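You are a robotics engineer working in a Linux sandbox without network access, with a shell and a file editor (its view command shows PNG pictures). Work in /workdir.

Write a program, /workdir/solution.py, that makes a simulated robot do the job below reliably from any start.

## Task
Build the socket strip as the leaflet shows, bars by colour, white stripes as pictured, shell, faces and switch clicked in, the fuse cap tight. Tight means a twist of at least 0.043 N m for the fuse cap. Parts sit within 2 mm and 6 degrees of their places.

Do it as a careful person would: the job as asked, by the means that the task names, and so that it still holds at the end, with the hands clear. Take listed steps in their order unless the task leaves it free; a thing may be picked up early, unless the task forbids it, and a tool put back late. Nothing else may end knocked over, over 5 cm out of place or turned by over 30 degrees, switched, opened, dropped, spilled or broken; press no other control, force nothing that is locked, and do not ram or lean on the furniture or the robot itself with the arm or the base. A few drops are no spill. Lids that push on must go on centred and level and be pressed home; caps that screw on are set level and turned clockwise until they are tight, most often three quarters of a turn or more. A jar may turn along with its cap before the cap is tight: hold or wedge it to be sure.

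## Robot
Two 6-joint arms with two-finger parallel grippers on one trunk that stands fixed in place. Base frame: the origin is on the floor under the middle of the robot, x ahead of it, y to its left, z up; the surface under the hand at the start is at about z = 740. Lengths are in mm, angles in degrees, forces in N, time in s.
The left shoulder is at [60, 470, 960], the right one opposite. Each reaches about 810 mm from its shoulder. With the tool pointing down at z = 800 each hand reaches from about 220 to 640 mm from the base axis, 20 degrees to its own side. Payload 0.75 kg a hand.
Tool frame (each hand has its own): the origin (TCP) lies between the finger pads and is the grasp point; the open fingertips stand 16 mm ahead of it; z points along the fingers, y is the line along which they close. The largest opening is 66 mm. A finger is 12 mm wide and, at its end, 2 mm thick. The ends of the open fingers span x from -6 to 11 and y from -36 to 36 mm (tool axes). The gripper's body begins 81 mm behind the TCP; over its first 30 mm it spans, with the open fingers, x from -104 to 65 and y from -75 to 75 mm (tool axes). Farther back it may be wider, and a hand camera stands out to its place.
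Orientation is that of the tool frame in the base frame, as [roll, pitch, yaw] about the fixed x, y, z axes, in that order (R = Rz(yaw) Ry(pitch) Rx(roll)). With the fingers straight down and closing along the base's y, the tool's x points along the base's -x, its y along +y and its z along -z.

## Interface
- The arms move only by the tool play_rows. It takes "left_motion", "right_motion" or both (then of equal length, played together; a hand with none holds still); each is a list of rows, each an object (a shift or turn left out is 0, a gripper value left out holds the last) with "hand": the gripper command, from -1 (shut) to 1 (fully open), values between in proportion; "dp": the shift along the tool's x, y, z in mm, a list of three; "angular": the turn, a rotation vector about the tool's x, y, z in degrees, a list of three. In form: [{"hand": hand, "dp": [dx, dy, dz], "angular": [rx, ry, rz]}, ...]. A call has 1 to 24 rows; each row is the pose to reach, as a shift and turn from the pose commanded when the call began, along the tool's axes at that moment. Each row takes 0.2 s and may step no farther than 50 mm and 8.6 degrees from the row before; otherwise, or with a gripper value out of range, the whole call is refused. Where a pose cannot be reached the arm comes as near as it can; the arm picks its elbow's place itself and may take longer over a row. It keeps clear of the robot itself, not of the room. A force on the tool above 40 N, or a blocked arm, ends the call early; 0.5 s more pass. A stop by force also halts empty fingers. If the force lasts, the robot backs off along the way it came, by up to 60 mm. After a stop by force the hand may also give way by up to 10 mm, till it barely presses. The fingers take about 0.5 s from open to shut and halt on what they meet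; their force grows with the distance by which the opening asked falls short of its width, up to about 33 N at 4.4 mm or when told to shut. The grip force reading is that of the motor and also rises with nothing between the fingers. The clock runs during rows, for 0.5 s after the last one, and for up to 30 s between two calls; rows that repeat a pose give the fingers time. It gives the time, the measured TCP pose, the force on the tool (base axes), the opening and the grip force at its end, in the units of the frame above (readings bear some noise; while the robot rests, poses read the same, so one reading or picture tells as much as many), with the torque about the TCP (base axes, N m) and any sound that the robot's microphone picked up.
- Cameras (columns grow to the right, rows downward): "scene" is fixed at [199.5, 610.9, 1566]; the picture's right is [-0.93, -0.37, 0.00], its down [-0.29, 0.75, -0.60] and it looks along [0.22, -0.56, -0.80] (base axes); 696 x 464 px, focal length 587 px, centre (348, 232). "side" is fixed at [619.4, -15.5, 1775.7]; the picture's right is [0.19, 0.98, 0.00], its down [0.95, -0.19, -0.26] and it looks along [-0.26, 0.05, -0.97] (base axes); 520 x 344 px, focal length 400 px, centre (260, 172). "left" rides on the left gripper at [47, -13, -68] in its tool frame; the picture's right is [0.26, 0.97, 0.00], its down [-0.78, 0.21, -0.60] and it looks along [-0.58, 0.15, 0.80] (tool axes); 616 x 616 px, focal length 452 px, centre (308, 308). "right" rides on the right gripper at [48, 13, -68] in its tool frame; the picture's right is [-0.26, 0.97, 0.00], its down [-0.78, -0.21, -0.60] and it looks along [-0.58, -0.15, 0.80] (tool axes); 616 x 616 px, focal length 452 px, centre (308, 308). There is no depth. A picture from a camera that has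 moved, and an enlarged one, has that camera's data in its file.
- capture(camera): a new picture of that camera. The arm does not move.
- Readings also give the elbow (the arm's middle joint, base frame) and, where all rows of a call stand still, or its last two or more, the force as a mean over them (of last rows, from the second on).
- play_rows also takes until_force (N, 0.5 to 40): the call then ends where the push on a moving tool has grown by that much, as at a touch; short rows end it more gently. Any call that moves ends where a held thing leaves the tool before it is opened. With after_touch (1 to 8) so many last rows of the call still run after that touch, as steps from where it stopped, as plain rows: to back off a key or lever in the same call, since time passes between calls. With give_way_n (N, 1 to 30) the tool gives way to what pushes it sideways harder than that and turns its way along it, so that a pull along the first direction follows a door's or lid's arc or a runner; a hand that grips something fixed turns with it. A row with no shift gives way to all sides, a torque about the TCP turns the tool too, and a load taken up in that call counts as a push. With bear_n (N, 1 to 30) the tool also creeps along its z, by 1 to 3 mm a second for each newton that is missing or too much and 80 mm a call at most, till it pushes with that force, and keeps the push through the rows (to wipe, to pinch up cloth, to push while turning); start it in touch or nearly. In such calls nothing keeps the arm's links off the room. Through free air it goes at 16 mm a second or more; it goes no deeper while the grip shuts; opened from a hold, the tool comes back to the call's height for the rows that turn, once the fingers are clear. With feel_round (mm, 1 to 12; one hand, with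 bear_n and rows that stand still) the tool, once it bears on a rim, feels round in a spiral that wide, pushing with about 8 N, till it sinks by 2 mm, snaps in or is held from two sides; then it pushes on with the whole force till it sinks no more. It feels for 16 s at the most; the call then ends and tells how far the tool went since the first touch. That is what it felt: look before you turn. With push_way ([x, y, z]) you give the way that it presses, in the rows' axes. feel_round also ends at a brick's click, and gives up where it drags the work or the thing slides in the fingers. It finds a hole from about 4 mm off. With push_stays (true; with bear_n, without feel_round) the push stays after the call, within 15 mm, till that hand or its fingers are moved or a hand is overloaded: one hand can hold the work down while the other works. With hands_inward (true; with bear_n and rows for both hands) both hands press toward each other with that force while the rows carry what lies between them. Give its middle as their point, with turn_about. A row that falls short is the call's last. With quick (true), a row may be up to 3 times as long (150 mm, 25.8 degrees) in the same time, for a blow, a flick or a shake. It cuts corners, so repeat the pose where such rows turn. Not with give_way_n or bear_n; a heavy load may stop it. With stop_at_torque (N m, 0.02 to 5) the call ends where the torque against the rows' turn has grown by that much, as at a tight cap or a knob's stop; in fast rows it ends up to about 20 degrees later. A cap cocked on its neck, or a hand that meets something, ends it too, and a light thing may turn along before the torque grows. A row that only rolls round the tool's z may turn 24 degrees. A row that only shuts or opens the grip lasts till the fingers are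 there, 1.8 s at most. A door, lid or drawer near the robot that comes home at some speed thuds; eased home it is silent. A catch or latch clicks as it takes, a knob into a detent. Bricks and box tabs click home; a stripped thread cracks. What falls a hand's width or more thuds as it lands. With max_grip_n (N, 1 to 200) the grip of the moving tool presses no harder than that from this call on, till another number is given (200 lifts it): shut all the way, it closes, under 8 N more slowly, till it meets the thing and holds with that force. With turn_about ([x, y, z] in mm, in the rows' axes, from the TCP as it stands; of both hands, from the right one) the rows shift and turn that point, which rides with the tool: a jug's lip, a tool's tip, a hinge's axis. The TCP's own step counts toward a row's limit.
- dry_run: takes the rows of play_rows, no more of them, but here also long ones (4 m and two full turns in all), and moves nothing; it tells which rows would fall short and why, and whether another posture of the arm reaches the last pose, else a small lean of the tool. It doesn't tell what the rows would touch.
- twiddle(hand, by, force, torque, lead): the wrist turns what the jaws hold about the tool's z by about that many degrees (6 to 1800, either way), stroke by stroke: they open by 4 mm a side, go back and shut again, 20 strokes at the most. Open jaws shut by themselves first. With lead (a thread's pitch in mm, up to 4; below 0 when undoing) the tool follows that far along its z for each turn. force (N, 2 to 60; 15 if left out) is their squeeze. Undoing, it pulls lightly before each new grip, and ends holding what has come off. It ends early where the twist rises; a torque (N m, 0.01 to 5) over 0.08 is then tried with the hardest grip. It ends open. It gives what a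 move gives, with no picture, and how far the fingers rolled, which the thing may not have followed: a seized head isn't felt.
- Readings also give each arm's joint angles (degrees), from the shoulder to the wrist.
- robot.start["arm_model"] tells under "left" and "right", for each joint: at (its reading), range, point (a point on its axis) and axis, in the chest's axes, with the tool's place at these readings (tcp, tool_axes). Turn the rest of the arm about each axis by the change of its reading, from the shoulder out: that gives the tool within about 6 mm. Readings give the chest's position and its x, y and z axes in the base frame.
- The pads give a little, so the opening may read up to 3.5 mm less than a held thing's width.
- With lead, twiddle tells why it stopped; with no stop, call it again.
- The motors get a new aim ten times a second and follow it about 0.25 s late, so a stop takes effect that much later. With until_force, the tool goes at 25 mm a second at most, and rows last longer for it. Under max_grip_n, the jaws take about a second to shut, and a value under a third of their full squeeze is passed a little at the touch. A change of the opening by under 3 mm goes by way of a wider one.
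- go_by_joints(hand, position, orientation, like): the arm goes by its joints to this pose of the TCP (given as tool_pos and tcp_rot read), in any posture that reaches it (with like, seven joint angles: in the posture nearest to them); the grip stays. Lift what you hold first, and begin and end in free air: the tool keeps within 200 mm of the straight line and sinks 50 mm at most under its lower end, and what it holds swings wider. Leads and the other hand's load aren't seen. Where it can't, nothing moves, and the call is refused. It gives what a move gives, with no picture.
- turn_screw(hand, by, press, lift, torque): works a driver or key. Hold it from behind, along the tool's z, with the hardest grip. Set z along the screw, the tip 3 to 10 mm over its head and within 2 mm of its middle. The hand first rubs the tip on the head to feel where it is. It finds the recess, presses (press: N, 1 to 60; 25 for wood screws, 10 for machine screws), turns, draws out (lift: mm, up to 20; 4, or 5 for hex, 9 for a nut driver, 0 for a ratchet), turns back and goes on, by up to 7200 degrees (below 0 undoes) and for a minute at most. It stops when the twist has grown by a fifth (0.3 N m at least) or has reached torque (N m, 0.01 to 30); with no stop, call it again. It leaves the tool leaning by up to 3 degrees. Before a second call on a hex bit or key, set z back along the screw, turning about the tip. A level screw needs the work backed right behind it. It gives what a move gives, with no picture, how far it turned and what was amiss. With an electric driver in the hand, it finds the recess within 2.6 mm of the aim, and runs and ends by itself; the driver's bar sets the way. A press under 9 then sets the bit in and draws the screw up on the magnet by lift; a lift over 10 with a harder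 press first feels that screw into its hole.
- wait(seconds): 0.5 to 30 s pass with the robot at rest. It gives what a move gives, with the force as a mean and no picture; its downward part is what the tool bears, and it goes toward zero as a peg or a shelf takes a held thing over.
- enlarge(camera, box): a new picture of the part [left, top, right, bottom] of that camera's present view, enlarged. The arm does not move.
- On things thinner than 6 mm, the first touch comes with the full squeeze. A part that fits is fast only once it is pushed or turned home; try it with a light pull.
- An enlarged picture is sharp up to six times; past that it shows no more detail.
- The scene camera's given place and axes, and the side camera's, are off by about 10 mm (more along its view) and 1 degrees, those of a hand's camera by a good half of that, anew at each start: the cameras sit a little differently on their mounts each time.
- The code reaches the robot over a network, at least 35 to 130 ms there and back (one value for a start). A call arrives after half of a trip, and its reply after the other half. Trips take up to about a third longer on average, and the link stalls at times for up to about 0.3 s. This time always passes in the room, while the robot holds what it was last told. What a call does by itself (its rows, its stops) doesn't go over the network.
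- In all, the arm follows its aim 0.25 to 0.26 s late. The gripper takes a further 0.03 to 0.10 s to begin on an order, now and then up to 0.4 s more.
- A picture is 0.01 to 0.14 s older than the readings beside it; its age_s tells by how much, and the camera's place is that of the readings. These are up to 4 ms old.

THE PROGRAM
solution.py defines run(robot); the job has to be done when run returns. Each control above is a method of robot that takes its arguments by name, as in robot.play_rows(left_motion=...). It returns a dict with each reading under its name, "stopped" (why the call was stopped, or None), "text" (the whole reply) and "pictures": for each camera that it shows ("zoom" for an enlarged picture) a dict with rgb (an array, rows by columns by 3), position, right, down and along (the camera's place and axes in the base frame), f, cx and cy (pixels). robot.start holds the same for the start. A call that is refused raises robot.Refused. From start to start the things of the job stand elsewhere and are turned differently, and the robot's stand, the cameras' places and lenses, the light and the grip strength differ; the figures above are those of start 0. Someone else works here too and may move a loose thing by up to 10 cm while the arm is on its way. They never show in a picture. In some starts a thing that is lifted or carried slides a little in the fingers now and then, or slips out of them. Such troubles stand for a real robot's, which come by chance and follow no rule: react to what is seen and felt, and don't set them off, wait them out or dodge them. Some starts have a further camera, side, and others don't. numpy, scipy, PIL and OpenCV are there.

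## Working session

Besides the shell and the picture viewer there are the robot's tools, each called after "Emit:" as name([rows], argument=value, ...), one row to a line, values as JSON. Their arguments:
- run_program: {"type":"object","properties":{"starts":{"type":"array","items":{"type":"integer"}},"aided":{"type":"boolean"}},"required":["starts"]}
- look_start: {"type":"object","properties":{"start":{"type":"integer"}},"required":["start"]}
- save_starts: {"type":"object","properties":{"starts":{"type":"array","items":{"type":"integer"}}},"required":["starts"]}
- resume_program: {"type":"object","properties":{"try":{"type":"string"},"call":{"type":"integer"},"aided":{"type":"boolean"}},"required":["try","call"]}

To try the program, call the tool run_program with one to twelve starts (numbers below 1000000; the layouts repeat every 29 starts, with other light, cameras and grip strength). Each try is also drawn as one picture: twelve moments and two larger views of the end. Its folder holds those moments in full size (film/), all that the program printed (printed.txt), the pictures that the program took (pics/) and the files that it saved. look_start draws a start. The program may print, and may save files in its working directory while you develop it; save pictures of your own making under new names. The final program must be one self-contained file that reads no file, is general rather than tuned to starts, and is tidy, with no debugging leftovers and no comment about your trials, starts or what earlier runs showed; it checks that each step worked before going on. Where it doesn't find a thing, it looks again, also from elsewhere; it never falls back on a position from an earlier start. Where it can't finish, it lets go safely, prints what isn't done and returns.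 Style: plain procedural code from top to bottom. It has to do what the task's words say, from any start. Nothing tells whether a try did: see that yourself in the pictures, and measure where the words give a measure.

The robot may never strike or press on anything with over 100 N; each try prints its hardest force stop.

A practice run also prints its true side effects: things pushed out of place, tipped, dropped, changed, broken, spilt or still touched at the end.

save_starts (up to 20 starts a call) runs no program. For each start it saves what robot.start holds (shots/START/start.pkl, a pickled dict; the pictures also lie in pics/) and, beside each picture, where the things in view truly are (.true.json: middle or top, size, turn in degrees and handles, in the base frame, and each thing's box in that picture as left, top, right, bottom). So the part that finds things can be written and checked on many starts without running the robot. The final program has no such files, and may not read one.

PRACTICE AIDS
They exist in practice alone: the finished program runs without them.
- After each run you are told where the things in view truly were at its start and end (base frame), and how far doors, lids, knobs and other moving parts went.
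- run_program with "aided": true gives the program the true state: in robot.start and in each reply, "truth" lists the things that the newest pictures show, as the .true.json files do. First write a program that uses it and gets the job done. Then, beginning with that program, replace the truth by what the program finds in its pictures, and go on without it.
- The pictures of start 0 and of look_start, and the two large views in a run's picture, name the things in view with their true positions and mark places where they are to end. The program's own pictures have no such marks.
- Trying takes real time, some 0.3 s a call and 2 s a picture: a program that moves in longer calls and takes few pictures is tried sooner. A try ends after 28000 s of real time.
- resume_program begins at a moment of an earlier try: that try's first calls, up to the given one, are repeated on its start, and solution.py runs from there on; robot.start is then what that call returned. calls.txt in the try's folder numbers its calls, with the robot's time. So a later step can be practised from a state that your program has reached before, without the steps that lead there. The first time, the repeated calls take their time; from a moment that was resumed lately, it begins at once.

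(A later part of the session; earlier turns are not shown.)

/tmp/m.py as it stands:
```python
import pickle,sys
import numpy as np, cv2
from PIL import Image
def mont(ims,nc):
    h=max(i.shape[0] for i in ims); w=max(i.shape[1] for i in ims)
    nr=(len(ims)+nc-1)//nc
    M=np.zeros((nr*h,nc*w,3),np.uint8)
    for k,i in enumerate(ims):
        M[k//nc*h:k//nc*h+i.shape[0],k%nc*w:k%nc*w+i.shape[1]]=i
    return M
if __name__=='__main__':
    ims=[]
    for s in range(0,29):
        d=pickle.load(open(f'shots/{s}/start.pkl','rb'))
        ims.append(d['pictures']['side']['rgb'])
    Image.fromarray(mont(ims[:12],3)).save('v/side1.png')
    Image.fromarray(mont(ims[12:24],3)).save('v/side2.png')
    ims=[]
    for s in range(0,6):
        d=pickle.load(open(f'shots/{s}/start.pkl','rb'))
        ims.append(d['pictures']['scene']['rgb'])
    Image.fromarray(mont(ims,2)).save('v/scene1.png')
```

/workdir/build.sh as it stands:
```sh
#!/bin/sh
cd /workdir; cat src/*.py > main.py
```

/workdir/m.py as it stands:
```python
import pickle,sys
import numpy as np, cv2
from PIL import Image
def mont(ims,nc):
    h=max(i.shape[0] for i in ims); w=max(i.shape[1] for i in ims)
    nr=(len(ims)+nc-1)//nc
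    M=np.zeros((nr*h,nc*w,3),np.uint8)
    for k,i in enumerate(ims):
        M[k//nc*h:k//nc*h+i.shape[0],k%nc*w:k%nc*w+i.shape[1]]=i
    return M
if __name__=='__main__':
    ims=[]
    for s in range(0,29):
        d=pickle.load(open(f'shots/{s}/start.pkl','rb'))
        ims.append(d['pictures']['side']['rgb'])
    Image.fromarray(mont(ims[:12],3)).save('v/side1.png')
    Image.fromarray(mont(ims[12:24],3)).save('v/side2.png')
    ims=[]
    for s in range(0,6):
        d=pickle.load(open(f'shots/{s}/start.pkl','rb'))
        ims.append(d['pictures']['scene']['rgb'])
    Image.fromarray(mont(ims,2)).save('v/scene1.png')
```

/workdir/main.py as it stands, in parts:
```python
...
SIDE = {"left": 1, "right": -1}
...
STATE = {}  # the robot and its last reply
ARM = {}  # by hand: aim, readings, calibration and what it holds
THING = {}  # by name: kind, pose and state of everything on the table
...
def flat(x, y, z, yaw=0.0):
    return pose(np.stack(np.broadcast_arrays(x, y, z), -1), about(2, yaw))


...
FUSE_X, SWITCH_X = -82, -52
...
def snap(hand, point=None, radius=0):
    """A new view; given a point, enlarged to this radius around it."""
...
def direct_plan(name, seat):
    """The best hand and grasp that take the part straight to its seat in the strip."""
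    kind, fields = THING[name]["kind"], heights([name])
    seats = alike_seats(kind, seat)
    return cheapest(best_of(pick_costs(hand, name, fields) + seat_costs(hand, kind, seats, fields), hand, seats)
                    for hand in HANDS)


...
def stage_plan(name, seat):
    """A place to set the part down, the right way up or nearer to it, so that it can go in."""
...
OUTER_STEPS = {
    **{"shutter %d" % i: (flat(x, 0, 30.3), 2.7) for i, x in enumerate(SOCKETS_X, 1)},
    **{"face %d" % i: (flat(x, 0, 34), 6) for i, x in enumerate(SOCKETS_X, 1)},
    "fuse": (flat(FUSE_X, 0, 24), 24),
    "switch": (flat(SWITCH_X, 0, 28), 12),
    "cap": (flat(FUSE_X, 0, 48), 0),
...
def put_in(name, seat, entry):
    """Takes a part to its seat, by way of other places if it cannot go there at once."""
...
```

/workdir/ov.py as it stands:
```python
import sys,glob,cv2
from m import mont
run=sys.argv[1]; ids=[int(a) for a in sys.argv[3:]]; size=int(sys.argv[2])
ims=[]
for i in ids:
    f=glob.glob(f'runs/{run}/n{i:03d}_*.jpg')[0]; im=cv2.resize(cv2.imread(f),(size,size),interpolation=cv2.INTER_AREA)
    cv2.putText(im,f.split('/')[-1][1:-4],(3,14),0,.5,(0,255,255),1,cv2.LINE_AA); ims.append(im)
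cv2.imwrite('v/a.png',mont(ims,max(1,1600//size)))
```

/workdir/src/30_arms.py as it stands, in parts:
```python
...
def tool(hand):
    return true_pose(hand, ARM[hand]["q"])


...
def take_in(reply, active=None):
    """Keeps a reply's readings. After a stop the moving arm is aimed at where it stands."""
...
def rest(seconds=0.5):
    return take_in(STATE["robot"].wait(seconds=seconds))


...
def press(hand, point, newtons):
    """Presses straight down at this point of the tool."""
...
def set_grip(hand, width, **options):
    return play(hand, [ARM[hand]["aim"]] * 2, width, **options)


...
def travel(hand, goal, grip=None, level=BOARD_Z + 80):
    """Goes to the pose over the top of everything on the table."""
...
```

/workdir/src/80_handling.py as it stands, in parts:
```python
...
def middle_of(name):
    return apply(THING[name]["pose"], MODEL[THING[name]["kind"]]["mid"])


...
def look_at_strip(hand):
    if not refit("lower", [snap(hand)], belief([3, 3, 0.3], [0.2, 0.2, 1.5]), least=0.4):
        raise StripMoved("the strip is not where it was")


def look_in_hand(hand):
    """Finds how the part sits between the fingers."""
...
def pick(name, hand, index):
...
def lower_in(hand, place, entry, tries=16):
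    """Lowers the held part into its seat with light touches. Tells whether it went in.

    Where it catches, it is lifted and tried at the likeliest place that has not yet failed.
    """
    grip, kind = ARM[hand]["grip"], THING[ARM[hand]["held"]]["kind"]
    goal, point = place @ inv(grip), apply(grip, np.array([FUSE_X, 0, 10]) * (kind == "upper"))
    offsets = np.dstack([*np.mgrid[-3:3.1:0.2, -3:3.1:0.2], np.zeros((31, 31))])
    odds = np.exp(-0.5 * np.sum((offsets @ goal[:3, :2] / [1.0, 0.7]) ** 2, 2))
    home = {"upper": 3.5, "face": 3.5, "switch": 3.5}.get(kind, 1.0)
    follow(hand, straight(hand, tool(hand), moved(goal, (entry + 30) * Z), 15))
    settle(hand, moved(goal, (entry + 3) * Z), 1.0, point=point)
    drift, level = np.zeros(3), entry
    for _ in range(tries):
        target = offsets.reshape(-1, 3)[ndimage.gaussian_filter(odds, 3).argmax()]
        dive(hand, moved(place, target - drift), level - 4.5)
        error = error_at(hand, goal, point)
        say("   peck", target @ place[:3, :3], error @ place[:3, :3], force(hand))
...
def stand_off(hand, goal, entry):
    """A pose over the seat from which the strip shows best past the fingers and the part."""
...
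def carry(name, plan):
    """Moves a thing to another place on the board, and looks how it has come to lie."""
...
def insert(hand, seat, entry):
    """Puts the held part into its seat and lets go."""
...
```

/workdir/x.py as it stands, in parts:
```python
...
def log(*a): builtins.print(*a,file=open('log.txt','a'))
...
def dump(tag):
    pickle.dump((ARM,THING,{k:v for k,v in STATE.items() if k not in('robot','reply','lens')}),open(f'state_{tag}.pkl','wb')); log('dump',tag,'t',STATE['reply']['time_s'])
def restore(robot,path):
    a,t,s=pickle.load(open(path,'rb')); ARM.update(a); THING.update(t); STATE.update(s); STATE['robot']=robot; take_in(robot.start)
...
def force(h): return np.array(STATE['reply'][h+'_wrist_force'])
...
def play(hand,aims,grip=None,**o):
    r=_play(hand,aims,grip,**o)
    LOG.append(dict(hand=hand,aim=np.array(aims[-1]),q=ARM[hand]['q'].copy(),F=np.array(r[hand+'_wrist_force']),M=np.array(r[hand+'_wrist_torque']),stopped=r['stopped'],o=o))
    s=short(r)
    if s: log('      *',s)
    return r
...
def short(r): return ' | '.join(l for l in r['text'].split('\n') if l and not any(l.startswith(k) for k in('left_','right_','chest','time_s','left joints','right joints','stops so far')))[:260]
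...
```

```bash
cd /workdir; cat runs/026_start14/log.txt | cut -c1-200; python3 ov.py 026_start14 400 $(ls runs/026_start14 | grep -E '^n0[0-9]+_fuse' | cut -c2-4 | sed 's/^0*//' | head -4)
```

```text
['stopped', 'text', 'time_s', 'chest position', 'chest axes', 'pictures', 'arm_model']
strip plan -21.858090187663837
carry lower left -21.9 [430. -95. 751.] -62.0 tilt 0.0
  [1] pick lower 0.73 [ 0.1  0.1 -0. ] [-0.   0.1  0.1] sd [0.1 0.2 0.1]
   at grasp [-0.1  0.2  0.5]
   closed 55.7 56.0 [-0.6  0.1 -1.1]
  [2] look_in_hand lower 0.59 [-0.3 -0.3 -0.4] [-0.1 -0.1 -0. ] sd [0.1 0.1 0.1]
  [3] look_at_strip lower 0.73 [ 0.1 -1.7 -0. ] [-0.1 -0.   0.1] sd [0.1 0.1 0.1]
shutter 1 direct right 0.6 t 576.4
  [4] pick shutter 1 0.43 [ 0.4 -0.1 -0.1] [0.2 0.3 0.2] sd [0.1 0.1 0.3]
   at grasp [-0.5 -1.1 -1.3]
   closed 15.0 15.0 [-1.1  0.7 -2. ]
  [5] look_in_hand shutter 1 0.15 [ 0.3  0.5 -0.2] [ 0.3 -0.4 -0.1] sd [0.7 0.2 1.2]
  [6] look_at_strip lower 0.60 [ 0.3  0.5 -0.2] [-0.   0.2 -0. ] sd [0.1 0.1 0.2]
   peck [0. 0. 0.] [ 1.2 -1.5  2.2] [-1.  -0.7  6.7]
   peck [0. 0. 0.] [-0.3  0.5 -0.7] [-1.4 -1.3  3.6]
  [7] seat_gap lower 0.58 [-0.4 -0.2  0.1] [-0.  0. -0.] sd [0.1 0.1 0.2]
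  [8] put_in shutter 1 0.86 [-0.1  0.1 -0.8] [ 0.9 -1.   0.2] sd [1. 1. 1.]
    [86. 72. 52. 28.]
gap shutter 1 -0.5
dump shutter 1 t 614.2
shutter 2 direct right 0.0 t 614.2
  [9] pick shutter 2 0.39 [-0.6 -0.1  0.1] [-0.3  0.2 -0.5] sd [0.1 0.1 0.5]
   at grasp [ 0.3 -0.   0.5]
   closed 4.1 5.0 [-0.1  0.1  0.2]
  [10] look_in_hand shutter 2 0.34 [ 0.3 -0.4  0.2] [ 0.5  0.2 -0. ] sd [0.1 0.2 0.4]
  [11] look_at_strip lower 0.61 [-0.4  0.4 -0.1] [0.  0.1 0. ] sd [0.3 0.2 0.9]
   peck [0. 0. 0.] [-0.2  1.2  1.7] [ 0.6 -0.5  7.3]
   peck [ 0.2 -0.1 -0. ] [-0.1  1.   1.6] [-0.2  0.   4.9]
   peck [ 0.1 -0.3 -0. ] [-0.1  0.1 -0.4] [0.6 0.7 0.6]
  [12] seat_gap lower 0.55 [ 0.4 -0.2  0.3] [-0.1 -0.1 -0. ] sd [0.1 0.1 0.2]
  [13] put_in shutter 2 0.89 [-0.4  0.4 -0.1] [ 0.8 -1.2  0. ] sd [1. 1. 1.]
    [89. 80. 46. 36.]
gap shutter 2 0.1
dump shutter 2 t 651.2
shutter 3 direct right 0.0 t 651.2
  [14] pick shutter 3 0.43 [ 0.  -0.4  0.1] [-0.3 -0.2 -0.2] sd [0.1 0.1 0.4]
   at grasp [-0.5 -0.1 -0.3]
   closed 4.1 5.0 [-0.4  0.5 -0.5]
  [15] look_in_hand shutter 3 0.42 [-0.4  0.2  0.1] [-0.1  0.1 -0.4] sd [0.1 0.2 0.5]
  [16] look_at_strip lower 0.63 [ 0.1  0.3 -0.1] [ 0. -0. -0.] sd [0.1 0.1 0.2]
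   peck [0. 0. 0.] [-1.1  0.8  1.9] [-0.3 -0.6  5.9]
   peck [ 0.2 -0.1 -0. ] [ 0.2 -0.  -0.9] [-0.5 -0.4  3.4]
  [17] seat_gap lower 0.55 [-0.1 -0.5  0. ] [-0.  0.  0.] sd [0.2 0.1 0.4]
  [18] put_in shutter 3 0.85 [ 0.1 -0.5 -1. ] [-0.2 -0.5 -0. ] sd [1. 1. 1.]
    [85. 72. 41. 34.]
gap shutter 3 -0.9
dump shutter 3 t 683.9
face 1 direct right 1.3 t 683.9
  [19] pick face 1 0.52 [-0.2 -0.2  0.2] [ 0.5 -0.1  0. ] sd [0.1 0.  0.2]
   at grasp [ 0.8  0.5 -0.4]
   closed 45.4 46.0 [ 1.7  0.2 -0.2]
  [20] look_in_hand face 1 0.37 [-0.1  0.2 -0.7] [-0.1 -0.2  0.2] sd [0.1 0.1 0.2]
  [21] look_at_strip lower 0.61 [0.7 0.4 0. ] [ 0. -0. -0.] sd [0.1 0.3 0.4]
   peck [0. 0. 0.] [-0.4  0.9  5.2] [-1.7 -2.3  5.8]
   peck [ 0.2 -0.1 -0. ] [ 0.9 -0.7  4.8] [-0.7 -1.3  7.3]
   peck [-0.3 -0.1 -0. ] [-1.1  0.3  5.1] [-0.3 -1.1  6.3]
   peck [ 0.2 -0.1 -0. ] [-0.2 -0.7  5. ] [-1.8 -0.8  6.5]
   peck [0.4 0.3 0. ] [ 1.2 -0.4  4.7] [-3.  -2.1  7.5]
   peck [0.1 0.2 0. ] [1.1 0.9 5.2] [-2.3 -3.2  4.8]
   peck [-0.2  0.1  0. ] [-0.1  0.3  5.3] [-2.1 -3.3  6.2]
   peck [-0.5 -0.2 -0. ] [-0.3  0.4  5.4] [-1.1 -2.   5.2]
   peck [-0.9 -0.4 -0. ] [-1.2 -1.8  5.5] [-1.1 -3.3  7.7]
   peck [-0.9 -0.4 -0. ] [-2.   0.2  5.5] [ 1.2 -0.6  6.8]
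   peck [ 0.4 -0.   0. ] [1.9 0.5 5.3] [-1.3 -2.   5.8]
   peck [-0.2 -0.4 -0. ] [ 0.2 -0.2  4.9] [ 0.2 -1.2  6.3]
   peck [-0.9 -0.4 -0. ] [-2.1 -0.6  5.7] [-1.3 -1.6  6.2]
   peck [-0.7 -0.5 -0. ] [-0.5 -1.2  0.8] [-2.2 -0.8  1.3]
      * heard: snap
   press 8 [427.5 -90.3 811.1] [ 1.1  0.7 11. ]
  [22] seat_gap lower 0.63 [-0.5 -0.1  0. ] [-0. -0. -0.] sd [0.1 0.1 0.2]
  [23] put_in face 1 1.04 [ 0.4  0.3 -0.3] [ 0.2 -0.5 -0.3] sd [1. 1. 1.]
    [104. 101.  51.  40.]
gap face 1 -0.1
dump face 1 t 743.7
face 2 direct left inf t 743.7
carry face 2 right 0.7 [ 360. -130.  751.] 0.0 tilt 0.0
  [24] pick face 2 0.59 [-0.  -0.3 -0.1] [ 0.3  0.  -0.1] sd [0.1 0.1 0.2]
   at grasp [-1.   0.7 -0.1]
   closed 44.9 46.0 [-0.8  0.5 -0.9]
  [25] look_in_hand face 2 0.50 [-0.3  0.3 -0.4] [ 0.   0.1 -0.1] sd [0.  0.1 0.1]
face 2 direct right 0.2 t 768.8
  [26] pick face 2 0.51 [-0.5  2.3  0.5] [-0.1 -0.3  0.2] sd [0.1 0.1 0.2]
   at grasp [ 0.1 -0.7  0.4]
   closed 45.6 46.0 [ 0.6 -0.2  0.1]
  [27] look_in_hand face 2 0.53 [-0.2  0.  -0.5] [ 0.2 -0.1 -0.2] sd [0.  0.1 0.1]
  [28] look_at_strip lower 0.62 [-0.   0.7  0. ] [0.1 0.  0. ] sd [0.2 0.3 0.4]
   peck [0. 0. 0.] [-1.   1.5  5.5] [-1.  -0.7  7.6]
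   peck [0. 0. 0.] [-0.7  0.1  5.4] [-0.4 -1.4  7.4]
   peck [ 0.4 -0.   0. ] [ 0.3 -0.2  1.4] [0.3 0.7 1.9]
      * heard: snap
   press 8 [ 453.7 -138.4  809.1] [ 0.  -0.3 12.7]
  [29] seat_gap lower 0.57 [ 0.3 -1.   0.2] [-0.1 -0.   0. ] sd [0.4 0.1 0.8]
  [30] put_in face 2 1.01 [0.1 0.2 0.2] [ 0.2 -0.2  0. ] sd [1. 1. 1.]
    [101. 100.  51.  41.]
gap face 2 0.3
dump face 2 t 804.9
face 3 direct right 0.2 t 804.9
  [31] pick face 3 0.57 [-0.1 -0.1  0.3] [ 0.4 -0.4  0.1] sd [0.1 0.1 0.2]
   at grasp [0.1 0.7 0.2]
   closed 45.1 46.0 [-0.6  0.8 -0.6]
  [32] look_in_hand face 3 0.46 [ 0.4  1.  -0.4] [ 0.8 -0.1 -0.1] sd [0.  0.1 0.1]
  [33] look_at_strip lower 0.72 [-0.7  1.3 -0. ] [-0.  -0.   0.1] sd [0.6 0.9 0.6]
   peck [0. 0. 0.] [-0.9  1.3  5.4] [-1.   0.   8.2]
   peck [0. 0. 0.] [-0.6  0.9  5.4] [ 0.3 -0.4  6.1]
   peck [ 0.2 -0.1 -0. ] [0.7 1.2 4.7] [-0.4 -0.3  4.9]
   peck [ 0.1 -0.3 -0. ] [-0.6  0.3  5. ] [-2.4 -1.   6.5]
   peck [ 0.4 -0.2 -0. ] [ 0.7 -0.6  1.9] [ 0.2 -0.5  0.7]
      * heard: snap
   press 8 [ 476.4 -182.4  808.1] [ 1.4  0.6 10. ]
  [34] seat_gap lower 0.61 [ 0.1 -1.2  0. ] [ 0.  -0.1 -0.3] sd [0.6 0.1 1.2]
  [35] put_in face 3 1.01 [0.3 0.1 0. ] [ 0.1 -0.   0.3] sd [1. 1. 1.]
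    [101.  99.  52.  40.]
gap face 3 0.1
dump face 3 t 845.3
fuse direct right 0.8 t 845.3
  [36] pick fuse 0.21 [-0.   0.1  0.1] [-0.4  0.4  0. ] sd [0.7 0.2 2.4]
   at grasp [-0.4 -0.5  0.6]
   closed 4.8 6.0 [-0.1 -0.3  0.5]
  [37] look_in_hand fuse 0.24 [ 0.5 -0.2  0.3] [ 1.  -0.2 -0. ] sd [0.4 0.6 1.5]
  [38] look_at_strip lower 0.56 [ 0.8 -0.4  0.1] [-0.  -0.1  0.1] sd [0.6 1.3 0.7]
   peck [0. 0. 0.] [ 0.6 -0.1 19.1] [-0.3  0.3  1.9]
      on [-0.7 -0.5 13.3] [-0.5 -0.2  1. ]
      on [ 0.  -0.1  8.4] [ 1.1 -0.3  1.8]
      on [ 0.  -0.2  4. ] [ 0.2 -0.1  1.1]
      on [-0.1  0.5  2.1] [-2.1 -2.5  4.3]
   peck [ 0.1 -0.4 -0. ] [-0.3 -0.8  2.2] [-1.5 -2.8  5.7]
   peck [0.2 0.1 0. ] [-0.1  1.3  2. ] [-1.4 -0.8  6.8]
   peck [ 0.2 -0.1 -0. ] [0.6 0.5 1.9] [-0.3  0.   7. ]
   peck [ 0.1 -0.4 -0. ] [-0.3  0.5  2.2] [-1.1 -1.1  5.7]
   peck [ 0.2 -0.8 -0. ] [0.8 0.1 1.7] [ 2.2  2.9 10.3]
   peck [ 0.  -0.8 -0. ] [-0.5 -0.6  2.3] [-1.  -0.7  5.5]
   peck [ 0.3 -1.  -0. ] [ 0.9 -0.2  1.9] [1.1 3.5 9.1]
   peck [ 0.2 -1.2 -0. ] [-0.5 -0.9  2. ] [-0.6  0.3  7.8]
   peck [ 0.4 -1.3 -0. ] [ 0.3 -1.6  2.1] [-1.   1.6  5.2]
   peck [-0.8  0.6  0. ] [-0.8  0.7  1.9] [1.  0.9 8.1]
   peck [ 0.5 -0.9 -0. ] [-0.1 -2.4  2. ] [-1.1 -1.5  5.2]
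   peck [0.2 1.5 0. ] [0.  1.  1.9] [-0.4 -0.2  9. ]
   peck [ 0.5 -0.9 -0. ] [ 0.8 -0.7  1.9] [-2.8 -5.4  5.8]
   peck [0.4 1.6 0. ] [0.6 0.7 1.9] [-1.6 -0.9  6.5]
   peck [-1.  -0.3 -0. ] [-0.7 -0.9  2. ] [-0.9 -1.9  5.3]
  [39] look_in_hand fuse 0.34 [-0.  -0.2  0.1] [ 0.3 -0.1 -0. ] sd [0.4 0.5 1.6]
  [40] look_at_strip lower 0.65 [-0.4 -0.1  0. ] [ 0.  -0.1  0.1] sd [1.  1.7 1.6]
   peck [0. 0. 0.] [-1.  -0.5 19.3] [-0.2  0.4  0.8]
      on [-0.  -0.2 15.1] [0.7 0.6 1.6]
      on [-0.1 -0.2 10.3] [-0.4  0.7  1.3]
      on [-0.  -0.4  5.7] [-0.1  1.1  1.1]
      on [-0.1  0.   2.1] [-0.4 -2.3  3.2]
      on [0.3 0.7 1.9] [-1.5 -1.2  6.4]
   peck [-0.1 -0.2 -0. ] [0.1 1.7 1.8] [ 1.9  1.8 10. ]
   peck [-0.1 -0.4 -0. ] [ 0.5 -0.2  1.8] [-1.6 -1.6  8. ]
   peck [-0.3 -0.5 -0. ] [-0.1  0.   1.8] [0.4 2.6 9.2]
   peck [-0.2 -0.9 -0. ] [-0.5 -1.5  1.8] [-2.1 -2.5  4.9]
   peck [-0.3 -0.3 -0. ] [-0.5 -0.4  1.8] [ 1.2 -0.3  5.9]
   peck [ 0.4 -0.7 -0. ] [ 0.8 -0.6  1.5] [0.9 1.3 6.8]
   peck [-0.4  0.7  0. ] [-0.7 -0.4  1.4] [-1.4 -1.7  4.6]
   peck [-0.3  1.   0. ] [0.3 0.8 1.7] [0.9 0.8 7.6]
   peck [-0.7  0.8  0. ] [-0.3 -0.9  1.5] [-2.5 -5.7  6. ]
   peck [-0.7  0.8  0. ] [-0.7  1.1  1.6] [1.5 0.1 7. ]
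   peck [ 0.4 -1.3 -0. ] [ 0.9 -0.4  1.5] [2.1 3.9 9.3]
   peck [ 0.3 -1.6 -0. ] [-0.5 -1.6  1.7] [-2.  -2.2  5.9]
   peck [-0.7  0.8  0. ] [-0.2 -1.3  1.8] [-3.1 -5.1  6.7]
   peck [-0.5  0.9  0. ] [-1.4  1.2  1.8] [ 0.5 -0.8  7. ]
   peck [0.7 1.1 0. ] [1.  0.7 1.7] [-0.7 -1.7  5.5]
  [41] look_in_hand fuse 0.34 [0.1 0.3 0. ] [-0.1 -0.  -0. ] sd [0.5 0.7 2.1]
  [42] look_at_strip lower 0.63 [0.1 0.1 0.1] [-0.  -0.1  0. ] sd [0.7 1.3 0.6]
   peck [0. 0. 0.] [ 0.4 -0.2 19.2] [0.9 0.6 0.4]
      on [-0.6 -0.7 13.5] [-0.4  0.   1.6]
      on [0.1 0.1 9.4] [0.3 1.6 1.6]
      on [-0.3  0.1  5.3] [-0.6 -1.5  1. ]
      on [0.3 1.4 3. ] [-0.7  0.   1.4]
   peck [ 0.1 -0.2 -0. ] [ 0.5 -0.8  1.7] [-2.  -1.6  2.7]
   peck [-0.2 -0.1  0. ] [-0.3  0.1  1.7] [ 0.3 -0.1  6.4]
   peck [0. 0. 0.] [0.7 0.4 1.4] [1.4 2.4 7.9]
   peck [-0.3 -0.5 -0. ] [-0.5 -0.   1.5] [2.1 2.1 8. ]
   peck [-0.2 -0.9 -0. ] [ 0.2 -1.1  1.5] [1.2 2.1 7.8]
   peck [-0.2  0.6  0. ] [-0.4  0.2  1.7] [-1.9 -1.9  4.9]
   peck [-0.1  1.   0. ] [0.3 0.3 1.6] [ 1.6 -0.1  6.4]
   peck [-0.3 -1.1 -0. ] [-1.  -1.6  1.8] [-1.7 -2.7  5.3]
   peck [-0.3  1.2  0. ] [0.4 1.1 1.6] [-0.2  0.8  6.6]
   peck [-0.1 -1.1 -0. ] [-0.7 -0.2  1.4] [1.3 1.1 8.2]
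   peck [ 0.1 -1.2 -0. ] [ 0.5 -0.5  1.4] [1.5 2.5 7.9]
   peck [-0.6  1.3  0. ] [-0.4  1.6  1.4] [ 0.8 -0.1  8.2]
   peck [ 0.  -1.5 -0. ] [ 0.  -1.7  1.6] [-0.6  1.   4.7]
   peck [-0.9  1.   0. ] [-0.7  0.5  1.7] [-1.9 -1.9  4.7]
   peck [ 0.7 -1.  -0. ] [ 0.2 -0.4  1.4] [0.9 1.7 7.2]
Trying again: the fuse does not go in
```

View /workdir/v/a.png

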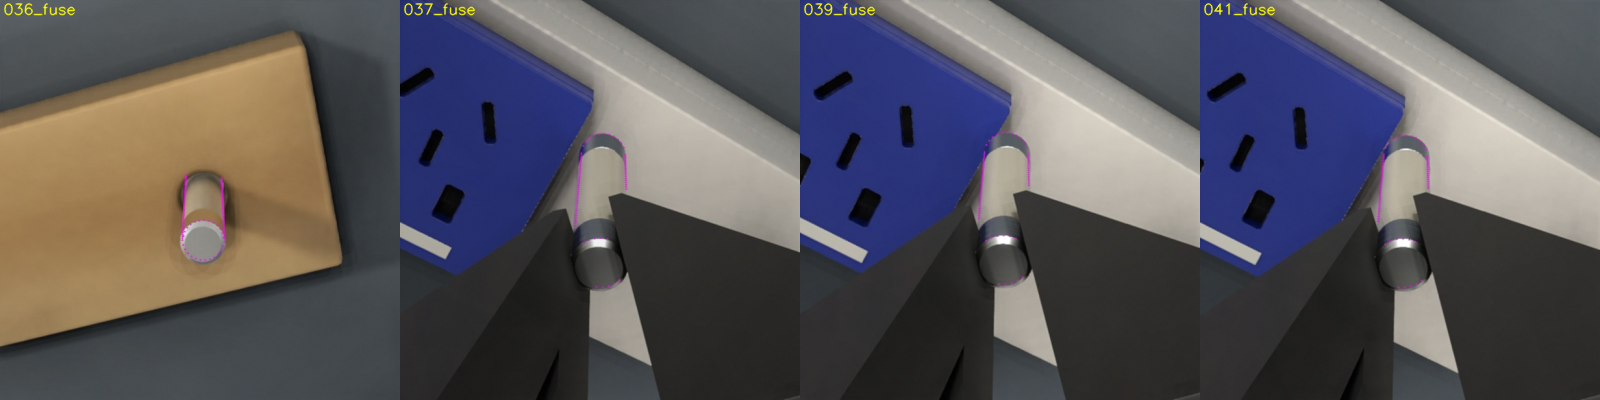

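```bash
cd /workdir; grep -n "845\.[0-9]" runs/026_start14/calls.txt | cut -c1-120; sed -i 's/home = {"upper": 3.5, "face": 3.5, "switch": 3.5}/home = {"upper": 3.5, "face": 3.0, "switch": 3.5, "fuse": 6, "cap": 3}/' src/80_handling.py; ./build.sh; cat > solution.py <<'E'
import sys; sys.path.insert(0,'/workdir')
from x import *
def run(robot):
    restore(robot,'/workdir/runs/026_start14/state_face 3.pkl')
    try:
        for name in ('fuse','switch'): put_in(name,*OUTER_STEPS[name]); dump(name)
        seat=flat(FUSE_X,0,48); plan=direct_plan('cap',seat); log(plan['cost'],plan['hand'])
        if plan['cost']>6:
            carry('cap',stage_plan('cap',seat)); plan=direct_plan('cap',seat); log(plan['cost'],plan['hand'])
        h=plan['hand']; pick('cap',h,plan['grasp']); seat=plan['place']
        travel(h, main.stand_off(h, THING["lower"]["pose"] @ seat @ inv(ARM[h]["grip"]), 10))
        look_in_hand(h); look_at_strip(h); dump('capheld')
        log(lower_in(h,THING['lower']['pose']@seat,10)); snap(h,middle_of('holder')+25*Z,40); rest(); dump('capon')
    except Trouble as t: print('END',t)
E
```

```text
446:446 845.3 s play_rows
447:447 845.4 s enlarge
```

Emit:
resume_program(try="026_start14", call=446)

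```text
start 14: the program ran to its end; ended at 940 s after 59 calls; force stops 0; side effects: st knob is still touched; picture: runs/027_start14/film.png
truly, at the start (base frame, mm): lower shell middle [509.0, -30.0, 762.0], turned -90.0 degrees; brown contact bar middle [359.0, 187.0, 764.0], turned -90.0 degrees; green contact bar middle [394.0, 187.0, 764.0], turned -90.0 degrees; blue contact bar middle [429.0, 187.0, 764.0], turned -90.0 degrees; power inlet middle [323.0, -46.0, 763.0], turned 139.0 degrees; fuse holder middle [483.0, 218.0, 773.0], turned -59.0 degrees; ceramic fuse middle [357.0, -200.0, 769.0], turned -90.0 degrees; safety shutter middle [336.0, 45.0, 757.0], turned -150.0 degrees; safety shutter middle [453.0, -252.0, 757.0], turned 83.0 degrees; safety shutter middle [292.0, -99.0, 746.0], turned -112.0 degrees; upper shell middle [414.0, -30.0, 762.0], turned -90.0 degrees; switch button middle [370.0, -383.0, 752.0], turned 43.0 degrees; fuse cap middle [357.0, -315.0, 758.0], turned 90.0 degrees; socket face middle [603.0, -154.0, 758.0], turned -156.0 degrees; socket face middle [580.0, -342.0, 758.0], turned -13.0 degrees; socket face middle [631.0, -240.0, 758.0], turned -58.0 degrees
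truly, at the end (base frame, mm): lower shell middle [429.0, -88.0, 762.0], turned -60.0 degrees; fuse holder middle [388.0, -17.0, 776.0], turned 30.0 degrees; safety shutter middle [426.0, -84.0, 788.0], turned 120.0 degrees; safety shutter middle [451.0, -127.0, 788.0], turned 120.0 degrees; safety shutter middle [476.0, -172.0, 788.0], turned -61.0 degrees; upper shell middle [429.0, -88.0, 780.0], turned -60.0 degrees; switch button middle [403.0, -43.0, 792.0], turned 72.0 degrees; fuse cap middle [388.0, -17.0, 809.0], turned 134.0 degrees; socket face middle [426.0, -84.0, 793.0], turned -61.0 degrees; socket face middle [476.0, -171.0, 793.0], turned -60.0 degrees; socket face middle [451.0, -128.0, 793.0], turned -60.0 degrees; grey work board middle [479.0, -30.0, 752.0], turned -90.0 degrees; folded white t-shirt middle [493.0, 466.0, 769.0], turned -89.0 degrees; folded white t-shirt middle [510.0, 471.0, 749.0], turned -91.0 degrees; card tray left inner wall middle [449.0, -418.0, 741.0], turned to 0.0 degrees (shut 90.0, open 0.0); socket strip leaflet middle [816.0, 44.0, 873.0], turned -93.0 degrees
truly, parts that move: card tray left front ear turns from 90 (shut) to 0 (open) degrees: 0 at the start, 0 to 0 on the way, 0 at the end; card tray left inner wall turns from 90 (shut) to 0 (open) degrees: 0 at the start, 0 to 0 on the way, 0 at the end; card tray left wall top turns from 90 (shut) to 0 (open) degrees: 0 at the start, 0 to 0 on the way, 0 at the end; card tray left outer wall turns from 90 (shut) to 0 (open) degrees: 0 at the start, 0 to 0 on the way, 0 at the end; card tray left back ear turns from 90 (shut) to 0 (open) degrees: 0 at the start, 0 to 0 on the way, 0 at the end
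gap fuse 0.2
gap switch -0.7
```

```bash
cd /workdir; cat runs/027_start14/log.txt | cut -c1-200; ls runs/027_start14/pics | tail -3; tail -2 runs/027_start14/calls.txt; python3 ov.py 027_start14 400 5 10 11 12;  python3 - <<'E'
import cv2,glob,numpy as np
a=cv2.imread('/workdir/v/a.png'); b=cv2.resize(cv2.imread(sorted(glob.glob('/workdir/runs/027_start14/pics/*.png'))[-1]),(400,400)); cv2.imwrite('/workdir/v/a.png',np.hstack([a,b]))
E
```

```text
fuse direct right 0.8 t 845.3
  [1] pick fuse 0.23 [ 0.  -0.1  0.1] [-0.6  0.4  0. ] sd [0.6 0.2 2.4]
   at grasp [-0.6 -0.3  0.2]
   closed 5.0 6.0 [-0.6 -0.3 -0.1]
  [2] look_in_hand fuse 0.20 [ 0.4 -0.2  0.3] [ 1.1 -0.3 -0. ] sd [0.4 0.7 1.7]
  [3] look_at_strip lower 0.55 [ 0.7 -0.4  0.1] [-0.  -0.1  0.1] sd [0.7 1.4 0.7]
   peck [0. 0. 0.] [-0.3 -0.5 18.6] [ 0.  -0.6  1. ]
      on [-0.9 -1.2 12.7] [-3.2 -4.2  1.1]
      on [-0.  -0.5  7.9] [-0.2  0.3  1.3]
      on [-1.2 -1.   2.1] [-3.2 -4.   1.6]
  [4] seat_gap lower 0.70 [-0.4  0.3 -0.1] [-0.  -0.1 -0.1] sd [0.2 0.2 0.4]
  [5] put_in fuse 0.36 [ 0.1 -0.1  0.2] [-0.2 -0.3  0. ] sd [1. 1. 1.]
    [36. 33. 18. 16.]
gap fuse 0.2
dump fuse t 878.1
switch direct right 0.2 t 878.1
  [6] pick switch 0.39 [-0.6 -0.1 -0.3] [ 0.3 -0.1  0. ] sd [0.1 0.1 0.3]
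   at grasp [ 0.2 -0.8 -0. ]
   closed 20.8 22.0 [-0.2 -1.  -0.5]
  [7] look_in_hand switch 0.28 [-0.2 -0.2  0.5] [-1.  -0.6  0. ] sd [0.1 0.2 0.3]
  [8] look_at_strip lower 0.77 [-0.   0.2  0.1] [0.  0.  0.2] sd [0.5 0.4 0.9]
   peck [0. 0. 0.] [0.3 0.4 7.3] [0.3 0.2 1.2]
      on [-0.5 -0.1  1.4] [-0.6  0.2  1.9]
      * heard: snap
   press 8 [407.1 -54.5 807. ] [-0.8 -1.4 10.1]
  [9] seat_gap lower 0.74 [-0.3 -0.7  0. ] [ 0.  -0.1 -0. ] sd [0.2 0.3 0.6]
  [10] put_in switch 0.77 [-0.   0.  -0.8] [-0.5  0.5 -0. ] sd [1. 1. 1.]
    [77. 76. 33. 33.]
gap switch -0.7
dump switch t 914.1
1.759725981170442e-05 right
  [11] pick cap 0.42 [-0.7 -0.   0.1] [-0.3  0.1 -0. ] sd [0.  0.1 0.3]
   at grasp [-0.8 -0.5  0. ]
   closed 17.2 17.9 [-0.3  0.2 -0.4]
  [12] look_in_hand cap 0.36 [-0.3  0.   0.2] [-0.3 -0.3 -0. ] sd [0.1 0.1 0.2]
  [13] look_at_strip lower 0.62 [-0.5  0.4 -0. ] [ 0.1 -0.   0. ] sd [0.2 0.1 0.6]
dump capheld t 931.1
   peck [0. 0. 0.] [0.1 0.3 5. ] [0.5 0.8 0.6]
      on [-0.3  0.1  1.4] [-4.1 -4.4  2.9]
True
dump capon t 939.5
553_right.png
558_zoom.json
558_zoom.png
504 938.5 s enlarge
505 939.5 s wait
```

View /workdir/v/a.png

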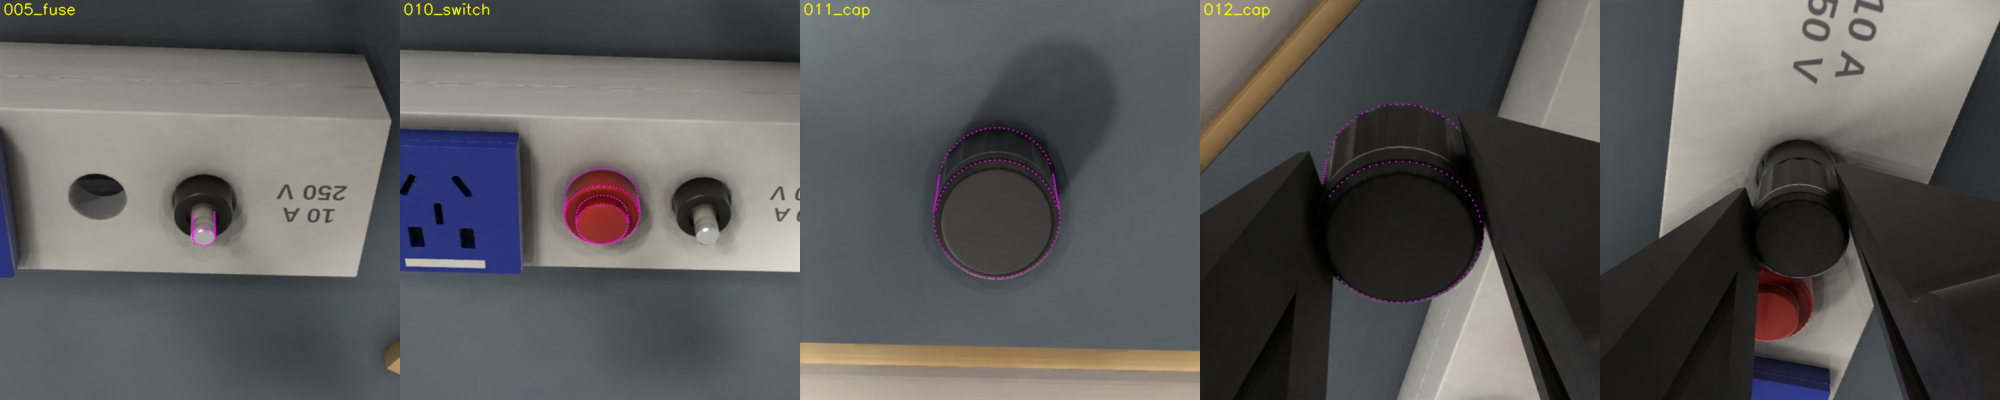

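```bash
cd /workdir; cat > solution.py <<'E'
import sys; sys.path.insert(0,'/workdir')
from x import *
def run(robot):
    restore(robot,'/workdir/runs/027_start14/state_capon.pkl')
    h='right'; goal=THING['lower']['pose']@flat(FUSE_X,0,48)
    def st(tag):
        T=tool(h)@ARM[h]['grip']; print(tag,(inv(goal)@T)[:3,3],'q6',ARM[h]['q'][5].round(1),force(h),STATE['reply'][h+'_wrist_torque'],ARM[h]['width'])
    def tr():
        for t in robot.capture(camera='scene').get('truth',[]):
            if t['name'] in('fuse cap','lower shell'): print('    ',t['name'],t['centre'],t['yaw'],t['tilt'])
    st('start'); tr()
    main.press(h,16*Z,4); st('pressed'); tr()
    for k in range(4):
        r=take_in(robot.twiddle(hand=h,by=180,force=15,torque=0.06,lead=1.5)); print(short(r)); st('tw'); tr()
E
```

```text
(no output)
```

Emit:
resume_program(try="027_start14", call=505, aided=true)

```text
start 14: the program ran to its end; ended at 1030 s after 11 calls; force stops 0; side effects: none; picture: runs/028_start14/film.png
truly, at the start (base frame, mm): lower shell middle [509.0, -30.0, 762.0], turned -90.0 degrees; brown contact bar middle [359.0, 187.0, 764.0], turned -90.0 degrees; green contact bar middle [394.0, 187.0, 764.0], turned -90.0 degrees; blue contact bar middle [429.0, 187.0, 764.0], turned -90.0 degrees; power inlet middle [323.0, -46.0, 763.0], turned 139.0 degrees; fuse holder middle [483.0, 218.0, 773.0], turned -59.0 degrees; ceramic fuse middle [357.0, -200.0, 769.0], turned -90.0 degrees; safety shutter middle [336.0, 45.0, 757.0], turned -150.0 degrees; safety shutter middle [453.0, -252.0, 757.0], turned 83.0 degrees; safety shutter middle [292.0, -99.0, 746.0], turned -112.0 degrees; upper shell middle [414.0, -30.0, 762.0], turned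 -90.0 degrees; switch button middle [370.0, -383.0, 752.0], turned 43.0 degrees; fuse cap middle [357.0, -315.0, 758.0], turned 90.0 degrees; socket face middle [603.0, -154.0, 758.0], turned -156.0 degrees; socket face middle [580.0, -342.0, 758.0], turned -13.0 degrees; socket face middle [631.0, -240.0, 758.0], turned -58.0 degrees
truly, at the end (base frame, mm): lower shell middle [429.0, -88.0, 762.0], turned -60.0 degrees; fuse holder middle [388.0, -17.0, 776.0], turned 30.0 degrees; upper shell middle [429.0, -88.0, 780.0], turned -60.0 degrees; switch button middle [403.0, -43.0, 792.0], turned 72.0 degrees; fuse cap middle [388.0, -17.0, 808.0], turned 67.0 degrees; socket face middle [426.0, -84.0, 793.0], turned -61.0 degrees; socket face middle [476.0, -171.0, 793.0], turned -60.0 degrees; socket face middle [451.0, -127.0, 793.0], turned -60.0 degrees; grey work board middle [479.0, -30.0, 752.0], turned -90.0 degrees; folded white t-shirt middle [493.0, 466.0, 769.0], turned -89.0 degrees; folded white t-shirt middle [510.0, 471.0, 749.0], turned -91.0 degrees; card tray left inner wall middle [449.0, -418.0, 741.0], turned to 0.0 degrees (shut 90.0, open 0.0); socket strip leaflet middle [816.0, 44.0, 873.0], turned -93.0 degrees
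truly, parts that move: card tray left inner wall turns from 90 (shut) to 0 (open) degrees: 0 at the start, 0 to 0 on the way, 0 at the end; card tray left wall top turns from 90 (shut) to 0 (open) degrees: 0 at the start, 0 to 0 on the way, 0 at the end; card tray left outer wall turns from 90 (shut) to 0 (open) degrees: 0 at the start, 0 to 0 on the way, 0 at the end; card tray left front ear turns from 90 (shut) to 0 (open) degrees: 0 at the start, 0 to 0 on the way, 0 at the end; card tray left back ear turns from 90 (shut) to 0 (open) degrees: 0 at the start, 0 to 0 on the way, 0 at the end; card tray front wall turns from 90 (shut) to 0 (open) degrees: 0 at the start, 0 to 0 on the way, 0 at the end
start [-0.1 -0.   1.2] q6 82.6 [-2.3 -5.   2.9] [-0.06, -0.07, 0.03] 16.9
     lower shell [429.0, -88.0, 762.0] -60.0 0
     fuse cap [388.0, -17.0, 809.0] 134.0 1
pressed [-0.2  0.3  0.9] q6 82.6 [ 0.5  0.4 10.1] [0.0, -0.09, 0.0] 16.9
     lower shell [429.0, -88.0, 762.0] -60.0 0
     fuse cap [388.0, -17.0, 809.0] 134.0 0
fingers rolled: 86.0 | strokes: 4 | stopped: the twist at the wrist rose to the torque asked for
tw [-1.  -1.1  3. ] q6 -11.0 [-0.6  0.   0.6] [-0.06, -0.01, -0.05] 28.3
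     lower shell [429.0, -88.0, 762.0] -60.0 0
     fuse cap [388.0, -17.0, 809.0] 46.0 0
fingers rolled: 180.0 | strokes: 3
tw [-0.9 -0.2  0.6] q6 96.2 [0.5 0.9 0. ] [-0.02, 0.04, 0.0] 28.5
     lower shell [429.0, -88.0, 762.0] -60.0 0
     fuse cap [388.0, -17.0, 808.0] -133.0 0
fingers rolled: 13.0 | strokes: 2 | stopped: the twist at the wrist rose to the torque asked for
tw [-1.  -0.3  0.6] q6 108.7 [-1.1 -0.3 -0.9] [0.02, -0.02, 0.0] 28.5
     lower shell [429.0, -88.0, 762.0] -60.0 0
     fuse cap [388.0, -18.0, 808.0] -146.0 0
fingers rolled: 148.0 | strokes: 4 | stopped: the twist at the wrist rose to the torque asked for
tw [-1.  -1.4  3.5] q6 100.3 [-0.6 -1.8 -0.1] [-0.01, -0.06, -0.06] 28.5
     lower shell [429.0, -88.0, 762.0] -60.0 0
     fuse cap [388.0, -17.0, 808.0] 67.0 0
```

```bash
cd /workdir; cat > solution.py <<'E'
import sys; sys.path.insert(0,'/workdir')
from x import *
def run(robot):
    restore(robot,'/workdir/runs/027_start14/state_capon.pkl')
    h='right'; goal=THING['lower']['pose']@flat(FUSE_X,0,48)
    def st(tag):
        r=STATE['reply']; T=tool(h)@ARM[h]['grip']; t={t['name']:t for t in r.get('truth',[])}
        log(tag,(inv(goal)@T)[:3,3],'q6',ARM[h]['q'][5].round(1),'lag',(ARM[h]['aim']-ARM[h]['q'])[5].round(2),force(h),r[h+'_wrist_torque'],ARM[h]['width'],[(t[k]['centre'][2],t[k]['yaw']) for k in('fuse cap','upper shell') if k in t])
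    main.press(h,16*Z,3); st('pressed')
    e=np.eye(6)[5]*(-SIDE[h])
    for k in range(4):
        set_grip(h,26); a=ARM[h]['aim'].copy(); b=a.copy(); b[5]=-100*e[5]
        main.play(h,np.linspace(a,b,12)[1:]); set_grip(h,0,max_grip_n=15); st('grip')
        for i in range(10):
            a=ARM[h]['aim']; main.play(h,[a+e*5*j for j in(1,2,3,4)]); st(str(200*k+20*i+20))
E
```

```text
(no output)
```

Emit:
resume_program(try="027_start14", call=505, aided=true)

```text
start 14: the program ran to its end; ended at 1019 s after 53 calls; force stops 0; side effects: st knob is still touched; picture: runs/029_start14/film.png
truly, at the start (base frame, mm): lower shell middle [509.0, -30.0, 762.0], turned -90.0 degrees; brown contact bar middle [359.0, 187.0, 764.0], turned -90.0 degrees; green contact bar middle [394.0, 187.0, 764.0], turned -90.0 degrees; blue contact bar middle [429.0, 187.0, 764.0], turned -90.0 degrees; power inlet middle [323.0, -46.0, 763.0], turned 139.0 degrees; fuse holder middle [483.0, 218.0, 773.0], turned -59.0 degrees; ceramic fuse middle [357.0, -200.0, 769.0], turned -90.0 degrees; safety shutter middle [336.0, 45.0, 757.0], turned -150.0 degrees; safety shutter middle [453.0, -252.0, 757.0], turned 83.0 degrees; safety shutter middle [292.0, -99.0, 746.0], turned -112.0 degrees; upper shell middle [414.0, -30.0, 762.0], turned -90.0 degrees; switch button middle [370.0, -383.0, 752.0], turned 43.0 degrees; fuse cap middle [357.0, -315.0, 758.0], turned 90.0 degrees; socket face middle [603.0, -154.0, 758.0], turned -156.0 degrees; socket face middle [580.0, -342.0, 758.0], turned -13.0 degrees; socket face middle [631.0, -240.0, 758.0], turned -58.0 degrees
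truly, at the end (base frame, mm): lower shell middle [426.0, -92.0, 762.0], turned -59.0 degrees; power inlet middle [366.0, 9.0, 766.0], turned -59.0 degrees; fuse holder middle [385.0, -22.0, 777.0], turned 27.0 degrees; upper shell middle [426.0, -92.0, 780.0], turned -59.0 degrees; switch button middle [400.0, -48.0, 792.0], turned 73.0 degrees; fuse cap middle [385.0, -23.0, 807.0], turned 132.0 degrees; socket face middle [424.0, -88.0, 793.0], turned -59.0 degrees; socket face middle [475.0, -174.0, 793.0], turned -59.0 degrees; socket face middle [450.0, -131.0, 793.0], turned -59.0 degrees; grey work board middle [479.0, -30.0, 752.0], turned -90.0 degrees; folded white t-shirt middle [493.0, 466.0, 769.0], turned -89.0 degrees; folded white t-shirt middle [510.0, 471.0, 749.0], turned -91.0 degrees; card tray left inner wall middle [449.0, -418.0, 741.0], turned to 0.0 degrees (shut 90.0, open 0.0); socket strip leaflet middle [816.0, 44.0, 873.0], turned -93.0 degrees; card tray left wall top middle [449.0, -455.0, 741.0], turned to 0.0 degrees (shut 90.0, open 0.0)
truly, parts that move: card tray left inner wall turns from 90 (shut) to 0 (open) degrees: 0 at the start, 0 to 0 on the way, 0 at the end; card tray left wall top turns from 90 (shut) to 0 (open) degrees: 0 at the start, 0 to 0 on the way, 0 at the end
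```

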